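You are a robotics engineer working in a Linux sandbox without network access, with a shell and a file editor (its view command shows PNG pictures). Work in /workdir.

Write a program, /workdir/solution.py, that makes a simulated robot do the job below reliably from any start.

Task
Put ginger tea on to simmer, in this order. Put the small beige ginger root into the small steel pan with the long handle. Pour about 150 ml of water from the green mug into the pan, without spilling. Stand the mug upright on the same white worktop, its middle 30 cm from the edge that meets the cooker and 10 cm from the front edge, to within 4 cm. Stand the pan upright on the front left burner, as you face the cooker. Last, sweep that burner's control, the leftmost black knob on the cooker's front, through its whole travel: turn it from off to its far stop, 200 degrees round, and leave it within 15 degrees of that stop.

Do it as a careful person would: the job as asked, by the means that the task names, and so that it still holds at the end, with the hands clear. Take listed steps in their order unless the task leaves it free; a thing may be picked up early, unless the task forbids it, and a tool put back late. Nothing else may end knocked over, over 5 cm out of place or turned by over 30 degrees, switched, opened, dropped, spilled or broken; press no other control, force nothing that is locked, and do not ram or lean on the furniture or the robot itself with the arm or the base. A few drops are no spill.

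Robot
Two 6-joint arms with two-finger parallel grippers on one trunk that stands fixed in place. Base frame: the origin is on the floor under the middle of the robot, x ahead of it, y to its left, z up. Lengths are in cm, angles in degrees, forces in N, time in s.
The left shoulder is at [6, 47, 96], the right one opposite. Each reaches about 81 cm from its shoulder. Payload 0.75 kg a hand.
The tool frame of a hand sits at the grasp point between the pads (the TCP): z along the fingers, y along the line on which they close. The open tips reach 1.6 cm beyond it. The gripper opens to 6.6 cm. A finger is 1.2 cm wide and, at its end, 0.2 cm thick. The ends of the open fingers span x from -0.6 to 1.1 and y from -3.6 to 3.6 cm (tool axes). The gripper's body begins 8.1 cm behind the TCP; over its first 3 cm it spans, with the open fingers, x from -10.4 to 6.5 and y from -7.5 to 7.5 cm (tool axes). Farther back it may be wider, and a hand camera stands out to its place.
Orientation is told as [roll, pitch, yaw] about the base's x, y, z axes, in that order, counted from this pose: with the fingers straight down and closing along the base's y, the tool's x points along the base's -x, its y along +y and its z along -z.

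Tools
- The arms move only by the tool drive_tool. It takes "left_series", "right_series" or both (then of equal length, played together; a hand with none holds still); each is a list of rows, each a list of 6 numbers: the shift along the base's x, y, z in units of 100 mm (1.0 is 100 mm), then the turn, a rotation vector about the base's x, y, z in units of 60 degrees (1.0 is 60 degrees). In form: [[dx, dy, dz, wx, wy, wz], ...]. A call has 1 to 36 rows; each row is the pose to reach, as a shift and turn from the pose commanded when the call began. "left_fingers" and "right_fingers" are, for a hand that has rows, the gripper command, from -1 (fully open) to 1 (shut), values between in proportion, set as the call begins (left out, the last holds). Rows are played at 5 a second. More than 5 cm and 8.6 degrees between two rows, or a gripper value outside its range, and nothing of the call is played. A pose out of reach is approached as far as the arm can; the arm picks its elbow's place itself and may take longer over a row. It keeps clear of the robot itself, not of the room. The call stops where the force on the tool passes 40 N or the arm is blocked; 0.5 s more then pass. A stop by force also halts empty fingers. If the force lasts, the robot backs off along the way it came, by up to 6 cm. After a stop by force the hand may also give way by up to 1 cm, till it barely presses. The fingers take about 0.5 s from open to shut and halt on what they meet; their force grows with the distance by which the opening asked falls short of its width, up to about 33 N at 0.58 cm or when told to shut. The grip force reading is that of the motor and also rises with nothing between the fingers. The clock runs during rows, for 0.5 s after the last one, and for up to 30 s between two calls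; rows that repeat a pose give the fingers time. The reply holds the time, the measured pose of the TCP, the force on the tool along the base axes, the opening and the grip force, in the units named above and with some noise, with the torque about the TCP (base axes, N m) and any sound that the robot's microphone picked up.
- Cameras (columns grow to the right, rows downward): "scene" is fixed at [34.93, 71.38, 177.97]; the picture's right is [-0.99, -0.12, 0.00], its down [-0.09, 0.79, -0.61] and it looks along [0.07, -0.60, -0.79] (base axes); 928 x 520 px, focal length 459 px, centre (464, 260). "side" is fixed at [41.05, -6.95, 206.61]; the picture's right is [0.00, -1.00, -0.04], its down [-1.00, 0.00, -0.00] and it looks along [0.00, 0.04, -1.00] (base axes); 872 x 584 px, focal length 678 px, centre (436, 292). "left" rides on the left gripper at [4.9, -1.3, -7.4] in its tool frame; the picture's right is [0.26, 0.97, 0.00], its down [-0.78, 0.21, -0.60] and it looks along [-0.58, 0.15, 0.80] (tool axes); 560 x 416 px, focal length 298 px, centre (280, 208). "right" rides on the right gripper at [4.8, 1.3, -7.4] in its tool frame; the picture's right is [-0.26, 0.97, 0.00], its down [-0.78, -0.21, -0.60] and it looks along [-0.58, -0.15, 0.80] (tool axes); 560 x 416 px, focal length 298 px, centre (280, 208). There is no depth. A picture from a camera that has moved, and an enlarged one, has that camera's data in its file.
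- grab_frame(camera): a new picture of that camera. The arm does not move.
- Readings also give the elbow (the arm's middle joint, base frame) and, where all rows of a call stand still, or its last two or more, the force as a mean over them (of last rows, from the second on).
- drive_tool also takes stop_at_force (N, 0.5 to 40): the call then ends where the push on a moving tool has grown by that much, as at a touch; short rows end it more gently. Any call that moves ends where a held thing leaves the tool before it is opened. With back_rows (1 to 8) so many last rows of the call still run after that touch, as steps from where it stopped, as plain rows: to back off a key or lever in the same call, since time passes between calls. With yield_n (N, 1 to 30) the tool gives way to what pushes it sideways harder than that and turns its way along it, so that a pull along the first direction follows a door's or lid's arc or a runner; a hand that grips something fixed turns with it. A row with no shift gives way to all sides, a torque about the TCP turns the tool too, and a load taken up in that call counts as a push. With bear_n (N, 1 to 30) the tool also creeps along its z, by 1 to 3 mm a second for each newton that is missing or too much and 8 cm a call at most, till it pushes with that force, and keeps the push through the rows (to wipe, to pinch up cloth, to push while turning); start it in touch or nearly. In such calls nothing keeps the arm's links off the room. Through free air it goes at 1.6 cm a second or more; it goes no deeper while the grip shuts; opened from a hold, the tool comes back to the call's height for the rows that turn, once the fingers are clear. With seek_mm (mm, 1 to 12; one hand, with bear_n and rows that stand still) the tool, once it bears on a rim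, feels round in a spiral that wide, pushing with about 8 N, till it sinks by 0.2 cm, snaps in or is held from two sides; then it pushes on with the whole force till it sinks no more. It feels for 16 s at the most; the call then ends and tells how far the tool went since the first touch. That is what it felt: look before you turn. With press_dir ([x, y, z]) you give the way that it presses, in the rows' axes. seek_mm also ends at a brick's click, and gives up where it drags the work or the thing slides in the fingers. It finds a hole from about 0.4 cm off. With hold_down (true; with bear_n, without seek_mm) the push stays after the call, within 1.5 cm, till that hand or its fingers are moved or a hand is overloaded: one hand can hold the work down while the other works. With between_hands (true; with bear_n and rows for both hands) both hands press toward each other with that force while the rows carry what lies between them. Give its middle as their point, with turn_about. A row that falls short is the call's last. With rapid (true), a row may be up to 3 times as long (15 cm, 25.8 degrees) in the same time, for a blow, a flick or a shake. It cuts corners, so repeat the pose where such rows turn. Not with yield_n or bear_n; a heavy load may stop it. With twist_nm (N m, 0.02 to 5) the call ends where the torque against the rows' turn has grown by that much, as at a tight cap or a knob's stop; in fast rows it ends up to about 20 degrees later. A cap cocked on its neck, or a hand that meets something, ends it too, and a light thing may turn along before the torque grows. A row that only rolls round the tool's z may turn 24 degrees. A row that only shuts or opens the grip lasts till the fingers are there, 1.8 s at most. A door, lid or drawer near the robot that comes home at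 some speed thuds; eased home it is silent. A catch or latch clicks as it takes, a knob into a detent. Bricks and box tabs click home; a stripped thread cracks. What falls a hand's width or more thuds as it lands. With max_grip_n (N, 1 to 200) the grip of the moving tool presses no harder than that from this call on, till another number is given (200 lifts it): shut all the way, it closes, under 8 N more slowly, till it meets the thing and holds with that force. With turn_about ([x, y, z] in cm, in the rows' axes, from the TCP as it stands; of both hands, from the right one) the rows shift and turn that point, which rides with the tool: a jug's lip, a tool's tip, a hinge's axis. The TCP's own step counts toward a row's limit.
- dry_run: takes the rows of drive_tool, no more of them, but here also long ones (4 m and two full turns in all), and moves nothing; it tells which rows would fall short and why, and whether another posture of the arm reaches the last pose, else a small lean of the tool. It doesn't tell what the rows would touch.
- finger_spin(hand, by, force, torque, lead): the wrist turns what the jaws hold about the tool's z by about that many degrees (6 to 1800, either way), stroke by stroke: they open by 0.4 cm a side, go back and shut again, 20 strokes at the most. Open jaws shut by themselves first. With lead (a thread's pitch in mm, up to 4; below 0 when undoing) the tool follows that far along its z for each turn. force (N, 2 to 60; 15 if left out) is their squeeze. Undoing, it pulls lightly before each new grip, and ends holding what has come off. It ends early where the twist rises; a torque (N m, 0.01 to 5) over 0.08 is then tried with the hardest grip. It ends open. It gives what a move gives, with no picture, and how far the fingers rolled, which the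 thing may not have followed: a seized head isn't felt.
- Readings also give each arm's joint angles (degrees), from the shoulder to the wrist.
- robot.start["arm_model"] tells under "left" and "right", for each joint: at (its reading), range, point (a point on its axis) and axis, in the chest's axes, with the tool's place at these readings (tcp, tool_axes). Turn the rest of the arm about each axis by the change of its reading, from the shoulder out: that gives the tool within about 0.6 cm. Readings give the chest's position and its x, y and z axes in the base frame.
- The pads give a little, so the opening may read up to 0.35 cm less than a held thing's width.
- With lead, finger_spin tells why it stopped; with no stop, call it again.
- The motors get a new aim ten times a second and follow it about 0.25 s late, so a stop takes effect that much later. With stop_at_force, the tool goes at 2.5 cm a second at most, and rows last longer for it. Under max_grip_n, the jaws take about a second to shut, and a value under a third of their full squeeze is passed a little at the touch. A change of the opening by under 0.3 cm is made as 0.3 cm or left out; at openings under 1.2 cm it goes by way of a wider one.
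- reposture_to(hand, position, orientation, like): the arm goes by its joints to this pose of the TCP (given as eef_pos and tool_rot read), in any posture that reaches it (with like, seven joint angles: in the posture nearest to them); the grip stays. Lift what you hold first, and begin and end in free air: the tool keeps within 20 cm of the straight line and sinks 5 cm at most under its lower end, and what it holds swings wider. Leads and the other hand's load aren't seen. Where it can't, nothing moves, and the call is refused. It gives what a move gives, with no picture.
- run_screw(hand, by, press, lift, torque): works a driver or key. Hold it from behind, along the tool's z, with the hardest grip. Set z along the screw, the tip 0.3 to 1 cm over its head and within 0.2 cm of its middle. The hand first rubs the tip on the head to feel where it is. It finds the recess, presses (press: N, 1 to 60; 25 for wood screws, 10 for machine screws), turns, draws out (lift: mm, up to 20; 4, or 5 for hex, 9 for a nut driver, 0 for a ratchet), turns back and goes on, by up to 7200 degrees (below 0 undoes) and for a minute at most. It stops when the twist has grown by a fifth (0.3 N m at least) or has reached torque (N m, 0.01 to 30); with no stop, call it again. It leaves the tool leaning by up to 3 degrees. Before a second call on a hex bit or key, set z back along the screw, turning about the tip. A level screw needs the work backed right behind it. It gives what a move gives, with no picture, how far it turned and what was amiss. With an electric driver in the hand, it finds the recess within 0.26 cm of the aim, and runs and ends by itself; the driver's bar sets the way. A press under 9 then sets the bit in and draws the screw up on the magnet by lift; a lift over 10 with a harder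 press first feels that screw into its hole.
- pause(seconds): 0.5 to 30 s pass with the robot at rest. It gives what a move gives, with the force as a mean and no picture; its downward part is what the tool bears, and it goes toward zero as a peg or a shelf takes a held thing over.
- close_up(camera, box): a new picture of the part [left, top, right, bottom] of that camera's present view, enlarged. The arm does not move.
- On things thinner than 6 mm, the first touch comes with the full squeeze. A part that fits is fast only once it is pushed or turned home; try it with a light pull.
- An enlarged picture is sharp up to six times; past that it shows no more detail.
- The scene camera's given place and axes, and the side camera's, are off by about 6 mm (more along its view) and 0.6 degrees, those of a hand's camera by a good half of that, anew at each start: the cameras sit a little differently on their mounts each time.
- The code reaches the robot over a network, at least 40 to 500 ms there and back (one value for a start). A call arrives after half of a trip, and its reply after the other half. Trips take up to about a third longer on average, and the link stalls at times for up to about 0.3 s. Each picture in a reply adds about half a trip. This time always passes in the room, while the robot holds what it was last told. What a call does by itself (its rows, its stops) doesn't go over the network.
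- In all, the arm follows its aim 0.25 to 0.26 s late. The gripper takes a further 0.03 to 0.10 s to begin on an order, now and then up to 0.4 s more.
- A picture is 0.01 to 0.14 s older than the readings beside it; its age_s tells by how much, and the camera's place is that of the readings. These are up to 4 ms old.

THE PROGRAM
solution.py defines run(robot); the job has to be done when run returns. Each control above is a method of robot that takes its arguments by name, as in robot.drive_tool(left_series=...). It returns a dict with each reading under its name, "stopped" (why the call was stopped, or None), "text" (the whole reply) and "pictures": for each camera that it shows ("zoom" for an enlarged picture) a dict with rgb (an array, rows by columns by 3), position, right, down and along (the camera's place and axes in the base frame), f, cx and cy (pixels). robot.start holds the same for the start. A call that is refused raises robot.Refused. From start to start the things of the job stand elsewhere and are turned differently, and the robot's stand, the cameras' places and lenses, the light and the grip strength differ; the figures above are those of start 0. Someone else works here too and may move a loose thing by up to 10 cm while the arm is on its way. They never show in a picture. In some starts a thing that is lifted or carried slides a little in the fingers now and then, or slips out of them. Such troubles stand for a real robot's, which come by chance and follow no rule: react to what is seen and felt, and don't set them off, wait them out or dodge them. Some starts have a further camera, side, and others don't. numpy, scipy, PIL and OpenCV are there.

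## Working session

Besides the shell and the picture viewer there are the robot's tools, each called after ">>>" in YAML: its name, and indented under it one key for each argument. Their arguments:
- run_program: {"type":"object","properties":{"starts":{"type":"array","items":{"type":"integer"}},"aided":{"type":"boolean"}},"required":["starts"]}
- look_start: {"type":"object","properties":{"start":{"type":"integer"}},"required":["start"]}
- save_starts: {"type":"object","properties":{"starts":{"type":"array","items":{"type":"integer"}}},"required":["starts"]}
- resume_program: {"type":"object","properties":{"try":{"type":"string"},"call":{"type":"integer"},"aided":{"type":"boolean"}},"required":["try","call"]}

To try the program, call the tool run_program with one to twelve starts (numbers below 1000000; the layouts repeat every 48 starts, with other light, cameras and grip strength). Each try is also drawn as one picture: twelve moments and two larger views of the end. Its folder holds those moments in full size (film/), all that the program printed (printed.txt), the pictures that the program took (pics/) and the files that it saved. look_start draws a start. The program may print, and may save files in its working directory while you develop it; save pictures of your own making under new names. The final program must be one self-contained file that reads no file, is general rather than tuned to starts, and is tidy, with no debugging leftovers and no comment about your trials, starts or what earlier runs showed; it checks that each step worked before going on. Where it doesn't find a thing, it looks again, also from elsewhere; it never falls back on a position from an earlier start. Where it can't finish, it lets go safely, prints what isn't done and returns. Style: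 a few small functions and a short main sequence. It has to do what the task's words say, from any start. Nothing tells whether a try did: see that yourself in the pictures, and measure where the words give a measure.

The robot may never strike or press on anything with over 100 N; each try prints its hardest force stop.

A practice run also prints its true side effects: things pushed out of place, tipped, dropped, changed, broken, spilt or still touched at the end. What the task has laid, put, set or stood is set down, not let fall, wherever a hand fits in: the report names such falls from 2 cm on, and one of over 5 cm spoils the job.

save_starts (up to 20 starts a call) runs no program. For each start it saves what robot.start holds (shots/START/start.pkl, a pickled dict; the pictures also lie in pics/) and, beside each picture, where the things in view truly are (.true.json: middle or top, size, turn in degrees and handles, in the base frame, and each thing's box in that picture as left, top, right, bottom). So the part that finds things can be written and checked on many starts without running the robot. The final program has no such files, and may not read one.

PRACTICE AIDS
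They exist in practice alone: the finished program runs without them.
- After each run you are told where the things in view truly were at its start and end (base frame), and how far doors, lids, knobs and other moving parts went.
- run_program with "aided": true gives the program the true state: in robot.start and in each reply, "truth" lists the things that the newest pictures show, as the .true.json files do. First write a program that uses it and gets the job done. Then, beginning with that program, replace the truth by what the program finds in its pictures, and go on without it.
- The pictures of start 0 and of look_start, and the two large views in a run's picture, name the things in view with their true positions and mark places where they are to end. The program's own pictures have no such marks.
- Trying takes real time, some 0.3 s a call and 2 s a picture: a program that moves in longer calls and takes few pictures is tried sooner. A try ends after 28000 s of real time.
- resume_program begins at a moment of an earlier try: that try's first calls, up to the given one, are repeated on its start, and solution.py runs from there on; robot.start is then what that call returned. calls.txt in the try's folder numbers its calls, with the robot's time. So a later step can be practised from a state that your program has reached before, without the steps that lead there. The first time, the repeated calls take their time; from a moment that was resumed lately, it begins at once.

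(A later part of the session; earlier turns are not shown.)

```bash
cd /workdir && cat src/e_find.py src/f_kitchen.py src/g_ginger.py src/h_mug.py
```

```text
# ---------------------------------------------------------------- finding things

# `body` is the part of `model` that is sought first, turned by each of `yaws`, to within `margin`.
Thing = namedtuple("Thing", "name body model cloud yaws margin sure least_width")
MUG = Thing("mug", mug_body, mug_model, MUG_CLOUD, [0], 0.7, 0.33, 0.35)
PAN = Thing("pan", pan_bowl, pan_model, PAN_CLOUD, [0], 0.3, 0.42, 1.0)
BOWL = PAN._replace(model=pan_bowl, sure=0.38)
GINGER = Thing("ginger", ginger_model, ginger_model, GINGER_CLOUD, range(0, 180, 15), 0.6, 0.45, 1.0)


def find(view, thing, near, shifts, height_doubt):
    """The pose of a thing that stands at one of these shifts from a pose, or None."""
    spots = candidates(view, thing.body, np.r_[near[:4], 0, 0], shifts, thing.yaws, thing.margin, 6)
    if thing.model is not thing.body:
        around = grid((1.8 * thing.margin,) * 2 + (0,), 0.6 * thing.margin + 0.1)
        spots = [search(view, thing.model, spot, around, range(0, 360, 5), 0.38) for spot in spots]
    pose, score = best_fit(view, thing.model, spots, [2, 2, height_doubt, 15 * (thing is not BOWL), 0, 0], 0.6)
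    pose[3] = wrap(pose[3])
    LOG.append((thing.name, pose, score))  #dbg
    return pose if score > thing.sure * (0.75 if height_doubt else 1) else None


def find_corner(view):
    pose = search(view, corner_model, np.r_[38, -5, WORKTOP_Z, 0, 0, 0], grid((20, 35, 0), 0.7), [0], 0.8)
    pose, score = fit([view], corner_model, pose, [2, 2, 0, 0, 0, 0])
    LOG.append(('corner', pose, score))  #dbg
    return pose[:3] if score > 0.3 else None
LOG = []  #dbg


class Kitchen:
    """The hands, the fixed cameras, where the things were last seen, and the worktop's corner at the cooker."""

    def __init__(self, robot):
        readings = dict(robot.start)
        self.left, self.right = Hand(robot, "left", readings), Hand(robot, "right", readings)
        self.cameras = [name for name in ("scene", "side") if name in robot.start["pictures"]]
        self.corner = self.burner = None
        self.poses = {}
        self.water_to_keep = None

    def fixed_views(self, place, radius):
        """Each fixed camera's enlarged picture of what lies round a place."""
        for camera in self.cameras:
            whole = View(self.left.call("grab_frame", camera=camera)["pictures"][camera])
            view = View(self.left.call("close_up", camera=camera, box=whole.box(place, radius))["pictures"]["zoom"])
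            view.rotate(squaring_turn(whole, 0.5), view.eye)
            yield view

    def hand_views(self, places):
        """Pictures from the left hand, which looks at each of these places in turn."""
        for place in places:
            self.left.hover(place, 26, 75)
            yield self.left.look()

    def find(self, view, thing, near, reach, height_doubt=0.0):
        """The pose of a thing within reach (x, y) of a pose, or None. On the dark cooker, the pan's handle is lost."""
        shifts = grid((*reach, 0), 1.15 * thing.margin)
        if near[1] < self.corner[1] - 5:
            return find(view, BOWL, near, shifts, height_doubt)
        x, y, _ = (near[:3] + shifts - self.corner).T
        shifts = shifts[(x > 0) & (y > 0) & (x < (37 if thing.name == "pan" else 27))]
        return find(view.without_cooker(self.corner) if thing is PAN else view, thing, near, shifts, height_doubt)

    def survey(self):
        for hand in (self.left, self.right):
            hand.park()
        ahead = np.array([48.0, 8, WORKTOP_Z])
        for view in chain(self.fixed_views(ahead, 50), self.hand_views([ahead - 15 * Y, ahead])):
            self.corner = find_corner(view)
            if self.corner is not None:
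                return self.locate(GINGER, MUG, PAN)
        raise Setback("the worktop's corner wasn't found")

    def locate(self, *things):
        """Seeks things all over the worktop, from one viewpoint after another."""
        for hand in (self.left, self.right):
            hand.park()
        middle = np.r_[self.corner + [18, 22, 0], 0]
        spots = [self.corner + [x, y, 0] for x, y in ((12, 20), (22, 12), (12, 35))]
        for view in chain(self.fixed_views(middle[:3], 30), self.hand_views(spots)):
            found = {thing.name: self.find(view, thing, middle, (18, 22)) for thing in things}
            print('locate', [(n, p[:4], round(float(s), 2)) for n, p, s in LOG[-len(things):]])  #dbg
            self.poses.update({name: pose for name, pose in found.items() if pose is not None})
            things = [thing for thing in things if found[thing.name] is None]
            if not things:
                return
        raise Setback(f"the {things[0].name} wasn't found")

    def inspect(self, hand, thing, go_and_look):
        """Takes a near look at a thing, following it if it has been moved. Gives its pose and the view."""
        for _ in range(5):
            expected = self.poses[thing.name]
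            view = go_and_look(expected)
            seen = self.find(view, thing, expected, (11, 11), 1.0)
            print('inspect', LOG[-1][0], LOG[-1][1][:4], round(LOG[-1][2], 2), turn_of(hand.skew))  #dbg
            if seen is None and hand.load:
                break
            if seen is None:
                self.locate(PAN if thing is BOWL else thing)
            elif norm(seen[:2] - expected[:2]) > 3:
                self.poses[thing.name] = np.r_[seen[:2], expected[2], seen[3:]]
            else:
                self.poses[thing.name] = seen
                return seen, view
        raise Setback(f"the {thing.name} doesn't show from near by")

    def look_down(self, hand, thing, height, distance, dip, aside=0.12):
        def go_and_look(pose):
            hand.hover(pose[:3] + height * Z, distance, dip, aside)
            return hand.hide_load(hand.look())
        return self.inspect(hand, thing, go_and_look)

    def overlook_pan(self):
        def go_and_look(pose):
            self.right.overlook(pose[:3] + 8 * Z, 35)
            return self.right.look()
        return self.inspect(self.right, BOWL, go_and_look)

    def obstacles(self, *things):
        return cKDTree(np.vstack([placed(thing.cloud, self.poses[thing.name]) for thing in things]))


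# ---------------------------------------------------------------- the ginger

def ginger_grip(ginger, axes):
    """The tool's place with the fingertips beside the root, a little past its middle, just short of the worktop."""
    tips = ginger[:3] + 1.4 * heading(bearing(-axes[:, 0])) + (0.45 + 2.3 * abs(axes[2, 1]) - 0.6 * axes[2, 0]) * Z
    return tips - 1.6 * axes[:, 2] * [0.5, 0.5, 1]


def ginger_approach(side, ginger, obstacles):
    """Tool axes that come at the root steeply and lengthwise, as far as reach and its neighbours allow."""
    toward = bearing(ginger[:3] - SHOULDERS[side])
    along = toward + (ginger[3] - toward + 90) % 180 - 90
    cloud = hand_cloud(4.8)
    options = []
    for askew, dip, bank in product(range(-24, 25, 8), range(45, 95, 7), (-12, 0, 12)):
        axes = turn(heading(along + askew) * bank) @ aim(along + askew, dip)
        way = [ginger_grip(ginger, axes) - back * axes[:, 2] for back in (0, 4, 8)]
        if in_reach(side, way[0], axes):
            room = min(clearance(place + cloud @ axes.T, obstacles) for place in way)
            options.append((room - (askew / 30) ** 2 - abs(bank) / 40 - abs(dip - 78) / 80, axes))
    if not options:
        raise Setback("the ginger is out of reach")
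    return max(options, key=lambda option: option[0])[1]


def take_ginger(kitchen):
    hand = kitchen.left
    ginger, _ = kitchen.look_down(hand, GINGER, 1, 12, 80)
    axes = ginger_approach(hand.side, ginger, kitchen.obstacles(MUG, PAN))
    hand.move(ginger_grip(ginger, axes) - 10 * axes[:, 2], axes)
    hand.move(ginger_grip(ginger, axes) - 4 * axes[:, 2], axes, within=0.4)
    view = hand.look()
    ginger = search(view, ginger_model, ginger, grid((2, 2, 0), 0.3), [0], 0.4)
    ginger, score = fit([view], ginger_model, ginger, [2, 2, 1, 10, 0, 0], 0.6)
    print('near', ginger[:4], round(score, 2), turn_of(hand.skew))  #dbg
    if score < 0.35:
        raise Setback("the ginger isn't before the fingers")
    place = ginger_grip(ginger, axes)
    hand.move(place + 1.5 * Z, axes, speed=5, within=0.35, left_fingers=-0.45)
    hand.move(place, axes, speed=3, within=0.35)
    print('at ginger', hand.place - place, hand.reading('wrist_force'))  #dbg
    hand.grasp(GINGER, ginger, 20)
    print('gripped', hand.place - place, hand.opening)  #dbg
    if hand.opening > 3.3:
        hand.let_go(5 * Z)
        raise Setback("the fingers have caught more than the ginger")
    del kitchen.poses["ginger"]
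    hand.move(hand.place - 6 * axes[:, 2], speed=6)


def release_pose(hand, pan):
    """The tool's lowest pose over the pan's middle: the hand's camera stays above the rim, the root above the floor."""
    course = bearing(pan[:3] - SHOULDERS[hand.side])
    root = hand.hold[0] + GINGER_CLOUD @ hand.hold[1].T

    def lowest(dip):
        axes = aim(course, dip)
        return pan[:3] + max(PAN_HEIGHT + 0.6 - CAMERA_PLACE @ axes[2], 0.3 - (root @ axes[2]).min()) * Z, axes
    return first_in_reach(hand.side, map(lowest, range(68, 30, -1)))


def ginger_in_pan(kitchen):
    """Whether a patch much yellower than the steel shows in the pan's opening."""
    pan, view = kitchen.look_down(kitchen.left, BOWL, 3, 21, 70)
    opening = np.zeros_like(view.hidden)
    cv2.fillConvexPoly(opening, view.project(placed(tube(6.3, PAN_HEIGHT, PAN_HEIGHT), pan)).astype(np.int32), 1)
    red, _, blue = cv2.GaussianBlur(view.rgb, (0, 0), 1)[(opening > 0) & (view.hidden == 0)].T
    yellow = (red - blue) / (red + 10)
    print('ginger area', (yellow > np.median(yellow) + 0.28).sum() / view.scale(pan[:3]) ** 2)  #dbg
    return (yellow > np.median(yellow) + 0.28).sum() > 3 * view.scale(pan[:3]) ** 2


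def put_ginger(kitchen):
    hand = kitchen.left
    if "ginger" not in kitchen.poses:
        if ginger_in_pan(kitchen):
            return
        kitchen.locate(GINGER)
    take_ginger(kitchen)
    pan, _ = kitchen.look_down(hand, BOWL, 4, 19, 70, aside=0.75)
    place, axes = release_pose(hand, pan)
    hand.move(np.r_[place[:2], pan[2] + 14], axes, within=0.6)
    hand.move(place + 2.5 * Z, axes, speed=6, within=0.4)
    hand.move(place, axes, speed=3)
    print('release', place - pan[:3], hand.place - place, 'dip', round(angle_between(Z, axes[:, 2]) - 90))  #dbg
    hand.let_go(12 * Z)
    if not ginger_in_pan(kitchen):
        raise Setback("the ginger doesn't show in the pan")


# ---------------------------------------------------------------- the water

def water_depth(view, mug):
    """How far below the rim the bluish waterline shows on the mug's far wall, and how plainly."""
    red, _, blue = np.moveaxis(np.log(view.rgb + 5), -1, 0)
    depths = np.arange(0.8, MUG_DEPTH + 0.5, 0.025)
    rim = mug[:3] + MUG_HEIGHT * Z + MUG_BORE * heading(bearing(mug[:3] - view.eye) + np.linspace(-85, 85, 41))

    def strongest_step(lean):
        tint = sample(2 * blue - 3 * red, view.project(rim + depths[:, None, None] * (lean - Z))).mean(1)
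        step = ndimage.gaussian_filter1d(tint, 3, order=1, mode="nearest") * 7.5
        return depths[step.argmax()], step.max() * np.exp(-0.5 * (norm(lean) / 0.12) ** 2)
    return max(map(strongest_step, grid((0.085, 0.085, 0), 0.01)), key=lambda found: found[1])


def tilt_holding(volume):
    """The tilt at which the mug just holds so many ml."""
    return np.interp(volume, (0, 154, 207, 260, 342), (80, 54, 45, 31, 0))


def measure_water(kitchen):
    """How many ml the mug holds; None if no waterline shows."""
    hand = kitchen.left
    for distance, dip in ((12, 86), (16, 78), (9, 86)):
        mug, view = kitchen.look_down(hand, MUG, 7, distance, dip)
        zoomed = hand.close_up(view, mug[:3] + 7 * Z, 5)
        mug, score = fit([view, zoomed], mug_model, mug, [1, 1, 1, 5, 0, 0], 0.3)
        depth, plain = water_depth(zoomed, mug)
        print('water', mug[:4], round(score, 2), 'depth', round(depth, 2), round(plain, 2), 'ml', round((MUG_DEPTH - depth) * np.pi * MUG_BORE ** 2))  #dbg
        if plain > 0.2:
            return (MUG_DEPTH - depth) * np.pi * MUG_BORE ** 2
    return None


def mug_grip(mug, back):
    """One finger goes through the ear, rolled to its slant, so that the mug stays hooked if the grip slackens."""
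    axes = axes_of(mug) @ turn(17 * Y) @ aim(98, 23)
    return placed(np.array([7.05, 0, 4.85]), mug) + (2.4 - back) * axes[:, 2], axes


def take_mug(kitchen):
    hand, mug = kitchen.left, kitchen.poses["mug"]
    hand.travel(*mug_grip(mug, 10))
    for back in (6, 2.8):
        view = hand.look()
        mug = search(view, mug_model, mug, grid((2, 2, 2), 0.4), (-8, 0, 8), 0.4)
        mug, score = fit([view], mug_model, mug, [2, 2, 2, 5, 0.5, 0.5], 0.6)
        print('near', mug, round(score, 2), turn_of(hand.skew))  #dbg
        if score < 0.3:
            raise Setback("the mug isn't before the fingers")
        hand.move(*mug_grip(mug, back), speed=5, within=0.25, left_fingers=0.12)
    kitchen.poses["mug"] = mug
    hand.move(*mug_grip(mug, 0), speed=3, left_fingers=0.35)
    hand.grasp(MUG, mug, 200)
    hand.hold = hooked(HOOKED_AXES)
    hand.move(hand.place + 4 * Z, hand.bringing(mug[:3], turn(Z * mug[3]) @ turn(10 * X))[1], speed=4, within=1.5)


def hooked(axes):
    """How the mug sits in the hand when it has these axes there: the ear's bend is between the fingers."""
    return -axes @ [7.0, 0, 5.4], axes


def pouring_pose(hand, pan, tilt, rise=0.0):
    """The mug leans to the left, with its lowest edge over the pan as well as its lip: water runs down to it."""
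    course = bearing(pan[:3] - SHOULDERS[hand.side]) - 8
    ahead, left = heading(course), heading(course + 90)
    lean = turn(-ahead * tilt)
    aside = MUG_HEIGHT / 2 * np.sin(np.radians(max(tilt, 30))) + 0.7
    edge = pan[:3] - aside * left - 0.4 * rise * ahead + (PAN_HEIGHT + 0.8 + rise) * Z
    return hand.bringing(edge - MUG_RADIUS * lean @ left, lean @ turn(Z * (course + 240)))


def watch_mug(kitchen, pan):
    """The right hand's camera tells how the mug sits in the left hand, and where the pan is for that arm."""
    hand, stands = kitchen.left, kitchen.poses["pan"]
    guess = hand.held_pose() + np.r_[stands[:3] - pan[:3], 0, 0, 0]
    view = kitchen.right.look(level=False)
    view = kitchen.right.close_up(view, guess[:3] + 2 * Z, 12)
    spots = [search(view, mug_body, pose_of(guess[:3], turn(slip) @ axes_of(guess)), grid((3, 3, 3), 0.5), [0], 0.5)
             for slip in (0 * X, 12 * X, -12 * X, 12 * Y, -12 * Y)]
    mug, score = best_fit(view, mug_model, spots, [2, 2, 2, 3, 12, 12], 0.8)
    old = hand.hold[1]  #dbg
    if score < 0.3:
        raise Setback("the mug doesn't show in the hand")
    hand.hold = hooked(hand.axes.T @ axes_of(mug))
    new = stands + np.r_[hand.held_pose()[:3] - mug[:3], 0, 0, 0]  #dbg
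    print('watch', round(score, 2), 'tilt', round(norm(mug[4:]), 1), 'slid', turn_of(hand.hold[1] @ old.T), 'pan', new[:3] - pan[:3], true_tilt(hand, MUG), true_error(hand, mug, stands))  #dbg
    return stands + np.r_[hand.held_pose()[:3] - mug[:3], 0, 0, 0]


def tip_mug(hand, pan, goal, step, rise=lambda tilt: 0):
    """Tilts the mug over the pan, `step` degrees a row."""
    for _ in range(3):
        tilt = norm(hand.held_pose()[4:])
        tilts = np.linspace(tilt, goal, int(abs(goal - tilt) / step) + 2)[1:]
        if hand.play([pouring_pose(hand, pan, t, rise(t)) for t in (*tilts, goal)]):
            return
    raise Setback("the mug can't be tilted")


def pour(kitchen, volume):
    hand, pan = kitchen.left, kitchen.poses["pan"]
    ready, last = tilt_holding(volume) - 9, tilt_holding(kitchen.water_to_keep)
    place, axes = pouring_pose(hand, pan, 20, rise=5)
    hand.move(np.r_[hand.place[:2], place[2] - 3], speed=6)
    hand.move(place, axes, speed=9, within=1.5)
    show(hand)  #dbg
    for rise in (2, 0.3):
        pan = watch_mug(kitchen, pan)
        hand.move(*pouring_pose(hand, pan, ready, rise), speed=6, within=0.6)
    show(hand)  #dbg
    for goal in ((ready + last) / 2, last - 5, last):
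        pan = watch_mug(kitchen, pan)
        tip_mug(hand, pan, goal, 1.0)
    hand.call("pause", seconds=2)
    show(hand); watch_mug(kitchen, pan); print('aimed', round(last, 1))  #dbg
    tip_mug(hand, pan, 10, 3.8, lambda tilt: min(4, max(last - tilt, 0) / 8))
    watch_mug(kitchen, pan)


def stand_mug(kitchen, goal):
    hand, stood = kitchen.left, kitchen.poses["mug"]
    stand = np.r_[goal[:2] - 0.9 * heading(stood[3] + 15)[:2], stood[2:]] + [0, 0, 0, 15, 0, 0]
    place, axes = hand.bringing(stand[:3], turn(Z * stand[3]))
    hand.set_down(place, axes, by_feel=True)
    kitchen.poses["mug"] = stand
    show(hand); print(true_tilt(hand, MUG))  #dbg
    hand.let_go(-6 * hand.axes[:, 2])


def add_water(kitchen):
    goal = kitchen.corner + [10, 30, 0]
    for _ in range(4):
        volume = measure_water(kitchen)
        if kitchen.water_to_keep is None:
            if volume is None:
                raise Setback("no water shows in the mug")
            kitchen.water_to_keep = volume - 150
        short = volume is not None and volume > kitchen.water_to_keep + 30
        if not short and norm(kitchen.poses["mug"][:2] - goal[:2]) < 2.8:
            print('poured', kitchen.water_to_keep + 150 - (volume or 0))  #dbg
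            kitchen.right.park()
            return kitchen.left.park()
        if short:
            kitchen.overlook_pan()
        take_mug(kitchen)
        if short:
            pour(kitchen, volume)
        stand_mug(kitchen, goal)
    raise Setback("the mug isn't emptied enough or isn't in its place")
```

```bash
cd /workdir && cat src/i_pan.py src/k_knob.py src/z_main.py dev/x.py dev/e19.py dev/pv.py dev/t6.py dev/mk.sh
```

```text
# ---------------------------------------------------------------- the pan

def find_burner(kitchen):
    """The middle of the burner nearest to the worktop's corner, level with its grate."""
    hand, near = kitchen.right, np.r_[kitchen.corner + [15, -17, 0.2], 0, 0, 0]
    for distance, dip in ((24, 85), (17, 70), (30, 75)):
        hand.hover(near[:3] - 2 * X, distance, dip)
        view = hand.look()
        ring = search(view, burner_model, near, grid((8, 8, 0), 0.25), [0], 0.35)
        print('burner', ring[:3] - kitchen.corner, contrast(view, burner_model, ring, np.zeros((1, 3)), 0.35), turn_of(hand.skew))  #dbg
        if contrast(view, burner_model, ring, np.zeros((1, 3)), 0.35)[0] > 0.55:
            return np.r_[ring[:2], GRATE_Z]
    raise Setback("the burner wasn't found")


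def pan_grip(pan, dip, back=0.0, roll=90):
    """One finger lies along the top of the handle and one under it, so that the pan can't swing down."""
    axes = aim(pan[3] + 180, dip)
    return pan[:3] + 15.5 * heading(pan[3]) + 7.3 * Z - back * axes[:, 2], axes @ turn(Z * roll)


def take_pan(kitchen):
    """The hand dips more than the handle slopes, so that its body clears the cooker's grate."""
    hand = kitchen.right

    def go_and_look(pan):
        hand.travel(*first_in_reach(hand.side, (pan_grip(pan, dip, 12, roll=0) for dip in (50, 45, 40, 35, 30))))
        return hand.look()

    pan, _ = kitchen.inspect(hand, PAN, go_and_look)
    hand.move(*pan_grip(pan, 34, 11), speed=14)
    hand.move(*pan_grip(pan, 27, 6), speed=6, within=0.4)
    show(hand, 'near')  #dbg
    view = hand.look()
    seen = search(view, pan_handle_end_on, pan, grid((1.8, 1.8, 1.5), 0.3), [0], 0.2)
    seen, score = fit([view], pan_handle_end_on, seen, [0.5, 0.5, 0.5, 0, 0, 0], 0.4)
    print('handle', seen[:3] - pan[:3], round(score, 2), turn_of(hand.skew))  #dbg
    if score < 0.2:
        raise Setback("the pan's handle isn't before the fingers")
    hand.move(*pan_grip(seen, 27, 2), speed=5, within=0.4)
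    hand.move(*pan_grip(seen, 27), speed=3)
    print('at handle', hand.place - pan_grip(seen, 27)[0], hand.reading('wrist_force'))  #dbg
    hand.grasp(PAN, seen, 200)
    show(hand, 'grip'); print(true_tilt(hand, PAN))  #dbg


def lift_pan(hand):
    """A stretched arm can't lift the pan, so it slides it nearer first."""
    back = -heading(bearing(hand.axes[:, 2]))
    too_far = norm(span_of(hand.side, hand.place, hand.axes)) - 50.5
    if too_far > 0:
        hand.move(hand.place + too_far * back + Z, speed=4)
        hand.taken_at = hand.place, hand.axes
    hand.move(hand.place + 6 * Z + 1.5 * back, speed=5, within=8)
    hand.move(hand.place + 10 * Z + 3 * back, turn(np.cross(Z, back) * 12) @ hand.axes, speed=6, within=3)
    show(hand, 'lifted'); print(true_tilt(hand, PAN))  #dbg


def stand_pan(kitchen):
    """The pan hangs a little nose down from the fingers; it comes level again as it is lowered."""
    hand, goal = kitchen.right, np.r_[kitchen.burner, HANDLE_COURSE, 0, 0]
    place, axes = pan_grip(goal, 15)
    hand.set_down(place + 0.4 * Z, axes)
    print('down', true_tilt(hand, PAN))  #dbg
    kitchen.poses["pan"] = goal
    hand.let_go(-10 * hand.axes[:, 2])


def pan_on_burner(kitchen):
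    if kitchen.poses["pan"][1] > kitchen.corner[1]:
        return False
    pan, _ = kitchen.look_down(kitchen.right, BOWL, 0, 24, 85)
    print('off burner', pan[:3] - kitchen.burner)  #dbg
    return norm(pan[:2] - kitchen.burner[:2]) < 2.5


def put_pan(kitchen):
    if kitchen.burner is None:
        kitchen.burner = find_burner(kitchen)
    for _ in range(3):
        if pan_on_burner(kitchen):
            return
        take_pan(kitchen)
        lift_pan(kitchen.right)
        stand_pan(kitchen)
    raise Setback("the pan doesn't stand on the burner's middle")


# ---------------------------------------------------------------- the knob

def knob_grip(pivot, swing, back=0.0):
    """The tool's pose on the knob's base, swung about the knob's axis. It dips, to clear the robot's stand."""
    around = turn(-X * swing)
    return pivot + around @ [-2.35 - back, 0, 0.3], around @ aim(0, 47)


def read_knob(hand, pivot, swing, reach):
    """Where the knob near this place stands and how far it is turned."""
    for back, look_swing in ((2.4, swing), (3.6, swing + 12), (5, 10)):
        hand.move(*knob_grip(pivot, look_swing, back), within=0.5, **{f"{hand.side}_fingers": -0.8})
        view = hand.look()
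        spots = candidates(view, dial_model, np.r_[pivot, 0, 0, -90], grid([reach] * 3, (0.7, 0.3, 0.3)), [0], 0.3, 3)
        dial, score = best_fit(view, dial_model, spots, [2, 2, 2, 0, 0, 0], 0.5)
        mark = search(view, mark_model, dial, grid((0, 0.16, 0.16), 0.05), range(-60, 300, 4), 0.08)
        mark, plain = fit([view], mark_model, mark, [0, 0.5, 0.5, 15, 0, 0], 0.12)
        print('knob', dial[:3] - pivot, round(score, 2), 'angle', round(mark[3], 1), round(plain, 2), true_knob(hand))  #dbg
        if min(score, plain) > 0.4:
            return dial[:3], mark[3]
    raise Setback("the knob doesn't show")


def stroke_range(side, pivot):
    """The swings about the knob's axis in which the wrist stays well away from the shoulder."""
    first = next((swing for swing in range(-25, 10, 5) if norm(span_of(side, *knob_grip(pivot, swing, 3.4))) > 15), 10)
    return first, max(35, first + 40)


def stroke_knob(hand, pivot, start, swing):
    """Turns the knob by its round base, with a grip so light that it slips at the stop."""
    hand.move(*knob_grip(pivot, start, 1.3), speed=4, within=0.3)
    hand.move(*knob_grip(pivot, start), speed=3)
    hand.touch(X, 3, 5)
    print('at', turn(X * start) @ (hand.place - pivot), hand.reading('wrist_force'))  #dbg
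    hand.fingers(0, rows=8, max_grip_n=14)
    place, axes = hand.place, hand.axes
    swings = [*np.linspace(0, swing, int(swing / 4) + 2)[1:], swing]
    hand.play([(pivot + turn(-X * a) @ (place - pivot), turn(-X * a) @ axes) for a in swings])
    print('turned', round(swing), hand.opening, turn(X * (start + swing)) @ (hand.place - pivot), hand.reading('wrist_force'))  #dbg
    hand.fingers(6.0, rows=4)
    hand.move(hand.place - 3 * X, speed=8)


def turn_knob(kitchen):
    hand = kitchen.right
    pivot = kitchen.corner + [-2.8, -14, -6]
    first, last = stroke_range(hand.side, pivot)
    hand.travel(*knob_grip(pivot, max(first, 0), 4.5), max(postures(hand.side, *knob_grip(pivot, first)), key=wrist_ease))
    pivot, _ = read_knob(hand, pivot - 1.5 * X, max(first, 0), 3.5)
    aimed_at = 0
    for _ in range(9):
        pivot, angle = read_knob(hand, pivot, first, 1.5)
        if aimed_at > KNOB_TRAVEL + 8 and angle > KNOB_TRAVEL - 6:
            return hand.move(hand.place + 15 * Z)
        swing = np.clip(KNOB_TRAVEL + 12 - angle, 10, last - first)
        stroke_knob(hand, pivot, first, swing)
        aimed_at = angle + swing
    raise Setback("the knob hasn't come to its far stop")


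# ---------------------------------------------------------------- the job

def attempt(robot, kitchen, step, things):
    """Tries a step a few times. After a setback the hands withdraw and these things are sought anew."""
    for number in range(4):
        try:
            if number and things:
                kitchen.locate(*things)
            step(kitchen)
            return True
        except (Setback, robot.Refused) as trouble:
            print(f"Setback: {trouble}")
            clear_hands(robot, kitchen)
    return False


def clear_hands(robot, kitchen):
    for hand in (kitchen.left, kitchen.right):
        for _ in range(3):
            try:
                hand.withdraw()
                break
            except (Setback, robot.Refused) as trouble:
                print(f"Setback: {trouble}")


def run(robot):
    START.update(robot.start)  #dbg
    kitchen = Kitchen(robot)
    steps = [("finding the things", Kitchen.survey, ()),
             ("the ginger into the pan", put_ginger, (MUG, PAN)),
             ("the water into the pan and the mug to its place", add_water, (MUG, PAN)),
             ("the pan onto the burner", put_pan, ()),
             ("the knob to its far stop", turn_knob, ())]
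    while steps and attempt(robot, kitchen, *steps[0][1:]):
        steps.pop(0)
    clear_hands(robot, kitchen)
    print("Not done: " + "; ".join(step[0] for step in steps) if steps else "Done.")


# ---- development aids
import pickle
from PIL import Image
np.set_printoptions(precision=2, suppress=True, linewidth=200)
def hands(robot):
    readings = dict(robot.start)
    return Hand(robot, "left", readings), Hand(robot, "right", readings)
def show(h, tag=''):
    L = h.readings; s = h.side
    print(tag, 't', L['t'], s[0], h.place, np.array(L[s+'_tool_rot']), 'F', np.round(L[s+'_wrist_force']), 'w', h.opening, L[s+'_gripper_force'], 'q', np.round(L[s+'_joint angles']), L.get('stopped') or '')
def keep(h, pic, name):
    pickle.dump({'pic': pic, 'state': {k: v for k, v in h.readings.items() if k not in ('pictures', 'arm_model')}, 'skew': h.skew}, open(name+'.pkl', 'wb'))
    Image.fromarray(np.asarray(pic['rgb'])).save(name+'.png')
def snap(h, name, level=True):
    v = h.look(level); keep(h, h.readings['pictures'][h.side], name); return v
def zoom(h, cam, P, r, name=None):
    v = View(START['pictures'][cam]); u, w = v.project(np.asarray(P, float)); s = r*v.scale(np.asarray(P, float))
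    box = [max(0, u-s), max(0, w-s), min(v.size[0], u+s), min(v.size[1], w+s)]
    p = h.call('close_up', camera=cam, box=[int(round(b)) for b in box])['pictures']['zoom']
    if name: keep(h, p, name)
    return View(p)
def truth(h, name):
    for t in h.readings.get('truth') or []:
        if t['name'] == name: return t
def brief(t): return t and {k: v for k, v in t.items() if k not in ('name', 'size', 'box', 'moves', 'axis', 'shut_open')}
def true_corner(h): return np.array(truth(h, 'left worktop')['top'])-[13, 32, 0]
def true_mug(h):
    t = truth(h, 'mug'); return np.r_[np.array(t['centre'][:2])-1.9*heading(t['yaw'])[:2], t['foot_top_z'][0], t['yaw'], 0, 0]
def true_pan(h):
    t = truth(h, 'milk pan'); return np.r_[np.array(t['handles'][0][:2])-16.0*heading(t['yaw'])[:2], t['foot_top_z'][0], t['yaw'], 0, 0]
START = {}
_call = Hand.call
COUNT = [0]
def _logged(self, control, **arguments):
    reply = _call(self, control, **arguments); COUNT[0] += 1
    for cam, pic in reply.get('pictures', {}).items():
        state = {k: v for k, v in self.readings.items() if k not in ('pictures', 'arm_model', 'text')}
        pickle.dump({'pic': pic, 'state': state, 'skew': self.skew, 'cam': cam}, open(f'p{COUNT[0]:03d}.pkl', 'wb'))
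    return reply
Hand.call = _logged
def true_knob(h):
    t = truth(h, 'front left knob'); return t and ('true', t['now'])
def true_tilt(h, thing):
    if 'truth' not in h.readings: return ''
    zoom(h, 'scene', h.place+4*h.axes[:, 2], 17); t = truth(h, {'pan': 'milk pan', 'ginger': 'ginger root'}.get(thing.name, thing.name))
    return t and ('true', t['tilt'], t['foot_top_z'][0])
def true_edge(h, course):
    t = truth(h, 'mug'); p = truth(h, 'milk pan')
    if not (t and p): return None
    a = turn(-heading(course)*t['tilt']) @ turn(Z*(course+180))
    return turn(-Z*course) @ (np.array(t['centre'])-a@[1.9, MUG_RADIUS, 4.75]-true_pan(h)[:3])

def true_error(h, mug, pan):
    t = truth(h, 'mug'); p = truth(h, 'milk pan')
    if not (t and p): return None
    c = bearing(pan[:3]-SHOULDERS['left'])-8; a = axes_of(mug)
    low = mug[:3]+MUG_RADIUS*a@unit(-a[2]*[1, 1, 0])
    return 'err', turn(-Z*c) @ (mug[:3]+a@[1.9, 0, 4.75]-pan[:3]-np.array(t['centre'])+true_pan(h)[:3]), 'edge', turn(-Z*c) @ (low-pan[:3])


def resumed(robot):
    robot.start.setdefault('pictures', {})
    K = Kitchen(robot); K.cameras = ['scene']
    r = K.left.call('grab_frame', camera='scene'); START['pictures'] = dict(r['pictures'])
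    K.corner = true_corner(K.left); K.poses['pan'] = true_pan(K.left); K.poses['mug'] = true_mug(K.left)
    return K

def run(robot):
    K = resumed(robot)
    add_water(K)
import sys; sys.path.insert(0,'/workdir/dev')
from common import *
import common
for f in sorted(glob.glob('/workdir/src/[a-y]_*.py')): exec(compile(open(f).read(),f,'exec'))
def draw(view,model,pose,im=None,col=(255,0,255),k=1,gamma=1):
    if im is None: im=cv2.resize((255*(view.rgb/255)**gamma).astype(np.uint8),None,fx=k,fy=k,interpolation=cv2.INTER_CUBIC)
    for e in placed_edges(view,model,pose):
        px=view.project(e.points)
        for p,s in zip(px,e.seen&view.shows(px)):
            if s: cv2.circle(im,tuple(np.round((p*k-0.5)*16).astype(int)),24,col,-1,cv2.LINE_AA,4)
    return im
def crop(im,view,P,r,k=1,size=None):
    u,v=view.project(np.asarray(P,float))*k; s=int(r*view.scale(np.asarray(P,float))*k)
    out=cv2.getRectSubPix(im,(2*s,2*s),(float(u),float(v)))
    return cv2.resize(out,(size,size),interpolation=cv2.INTER_AREA) if size else out
def handview(d,h,doubt=3.0):
    v=View(d['pic']); p,R=tool(d,h); v.hide_fingers(p,R,d['state'][h+'_grip_width'])
    E=squaring_turn(v,doubt); v.rotate(E,p); return v,E,p,R
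def truemug(t): return np.r_[np.array(t['centre'][:2])-1.9*az(t['yaw'])[:2],t['foot_top_z'][0],t['yaw'],0,0]
def truepan(t): return np.r_[np.array(t['handles'][0][:2])-16.0*az(t['yaw'])[:2],t['foot_top_z'][0],t['yaw'],0,0]
def pk(run,n):
    d=pickle.load(open(sorted(glob.glob(f'/workdir/runs/{run}*'))[-1]+f'/p{n:03d}.pkl','rb')); return d
def hv(d,h,skew=None,level=True):
    v=View(d['pic']); p,R=tool(d,h); v.hide_fingers(p,R,d['state'][h+'_grip_width'])
    sk=d['skew'] if skew is None else skew
    E=R@sk@R.T
    if level: E=squaring_turn(v,3.0)
    v.rotate(E,p); return v,R.T@E@R,p,R
def tr(d,name): return th(d['state']['truth'],name)
from pv import *
import sys, re
ims=[]; run=None
for a in sys.argv[1:]:
    if not re.fullmatch(r'\d+(-\d+)?',a): run=a; continue
    lo,hi=int(a.split('-')[0]),int(a.split('-')[-1])
    for n in range(lo,hi+1):
        try: d=pk(run,n)
        except FileNotFoundError: continue
        im=(255*(np.asarray(d['pic']['rgb'])/255)**.7).astype(np.uint8)
        im=im[::-1,::-1].copy() if im.shape[:2]==(416,560) else cv2.resize(im,None,fx=416/im.shape[0],fy=416/im.shape[0],interpolation=cv2.INTER_AREA)
        if im.shape[1]>560: k=(im.shape[1]-560)//2; im=im[:,k:k+560].copy()
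        cv2.putText(im,run[4:]+' %d'%n,(4,16),0,.6,(255,255,0),2); ims.append(im)
paste(ims,'/workdir/dev/a.png',1700)
#!/bin/bash
# mk.sh exp.py : src/[a-y]_*.py + dev/x.py + exp ; mk.sh dev : all + aids ; no argument: the final program
cd /workdir
if [ $# -eq 0 ]; then cat src/[a-z]_*.py | grep -v '#dbg$' > solution.py
elif [ "$1" = dev ]; then cat src/[a-z]_*.py dev/x.py > solution.py
else cat src/[a-y]_*.py dev/x.py "$@" > solution.py; fi
python3 -m py_compile solution.py && echo built
```

```bash
cd /workdir && cat runs/040_start43/printed.txt | cut -c1-260 | tail -40; python3 dev/t6.py 040_start43 23-24 27-28 31-32 35-36 39-40 44-45
```

```text
 t 75.4 l [ 45.98   8.86 113.03] [  38.1  -75.3 -103.7] F [-13.  10.  -8.] w 0.73 33.1 q [  33.    6.    0.  100.   94.   31. -111.] 
watch 0.38 tilt 13.3 slid [ 1.04 17.24  6.06] pan [0.65 0.2  0.04] ('true', 18, 104.9) ('err', array([-0.59, -0.95,  0.34]), 'edge', array([-0.66, -4.28, 14.6 ]))
watch 0.58 tilt 40.3 slid [-6.96  3.75 -4.15] pan [-0.85  0.18  0.42] ('true', 42, 99.9) ('err', array([-0.38, -0.33, -0.23]), 'edge', array([-0.75, -3.36,  9.07]))
 t 81.2 l [ 48.81   9.48 109.4 ] [-147.6  -68.6   78. ] F [-15.   7.  -0.] w 0.73 32.8 q [  29.   22.    0.  105.  140.   66. -135.] 
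watch 0.6 tilt 40.2 slid [-0.34 -0.2  -2.43] pan [-0.18 -0.23 -0.04] ('true', 40, 98.2) ('err', array([-0.38, -0.13, -0.39]), 'edge', array([-0.38, -4.08,  7.29]))
watch 0.56 tilt 48.5 slid [-1.46  3.97  3.95] pan [0.26 0.31 0.14] ('true', 53, 98.5) ('err', array([-0.46, -0.3 , -0.22]), 'edge', array([-0.11, -3.6 ,  7.98]))
watch 0.45 tilt 60.0 slid [-1.39  5.57  5.04] pan [-0.24 -0.24  0.76] ('true', 69, 98.2) ('err', array([-0.36,  0.43, -0.79]), 'edge', array([-0.35, -3.25,  7.01]))
 t 97.5 l [ 52.23  13.07 111.15] [-132.9  -25.6   65.7] F [-4.  3.  2.] w 0.7 33.0 q [  32.   29.    0.  103.  169.   82. -113.] 
watch 0.36 tilt 77.4 slid [-9.88  0.62 -4.9 ] pan [-4.57 -2.77  2.63] ('true', 80, 99.0) ('err', array([ 0.52,  5.1 , -3.86]), 'edge', array([ 0.36, -1.24,  4.79]))
aimed 71.7
Traceback (most recent call last):
  File "solution.py", line 1317, in run
    add_water(K)
    ~~~~~~~~~^^^
  File "solution.py", line 1094, in add_water
    pour(kitchen, volume)
    ~~~~^^^^^^^^^^^^^^^^^
  File "solution.py", line 1063, in pour
    tip_mug(hand, pan, 10, 3.8, lambda tilt: min(4, max(last - tilt, 0) / 8))
    ~~~~~~~^^^^^^^^^^^^^^^^^^^^^^^^^^^^^^^^^^^^^^^^^^^^^^^^^^^^^^^^^^^^^^^^^^
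  File "solution.py", line 1042, in tip_mug
    if hand.play([pouring_pose(hand, pan, t, rise(t)) for t in (*tilts, goal)]):
       ~~~~~~~~~^^^^^^^^^^^^^^^^^^^^^^^^^^^^^^^^^^^^^^^^^^^^^^^^^^^^^^^^^^^^^^^
  File "solution.py", line 590, in play
    if self.call("drive_tool", **{f"{self.side}_series": rows}, **options)["stopped"]:
       ~~~~~~~~~^^^^^^^^^^^^^^^^^^^^^^^^^^^^^^^^^^^^^^^^^^^^^^^^^^^^^^^^^^
  File "solution.py", line 1282, in _logged
    reply = _call(self, control, **arguments); COUNT[0] += 1
  File "solution.py", line 549, in call
    reply = getattr(self.robot, control)(**arguments)
Refused: row 1 steps farther than a row can; nothing moved
```

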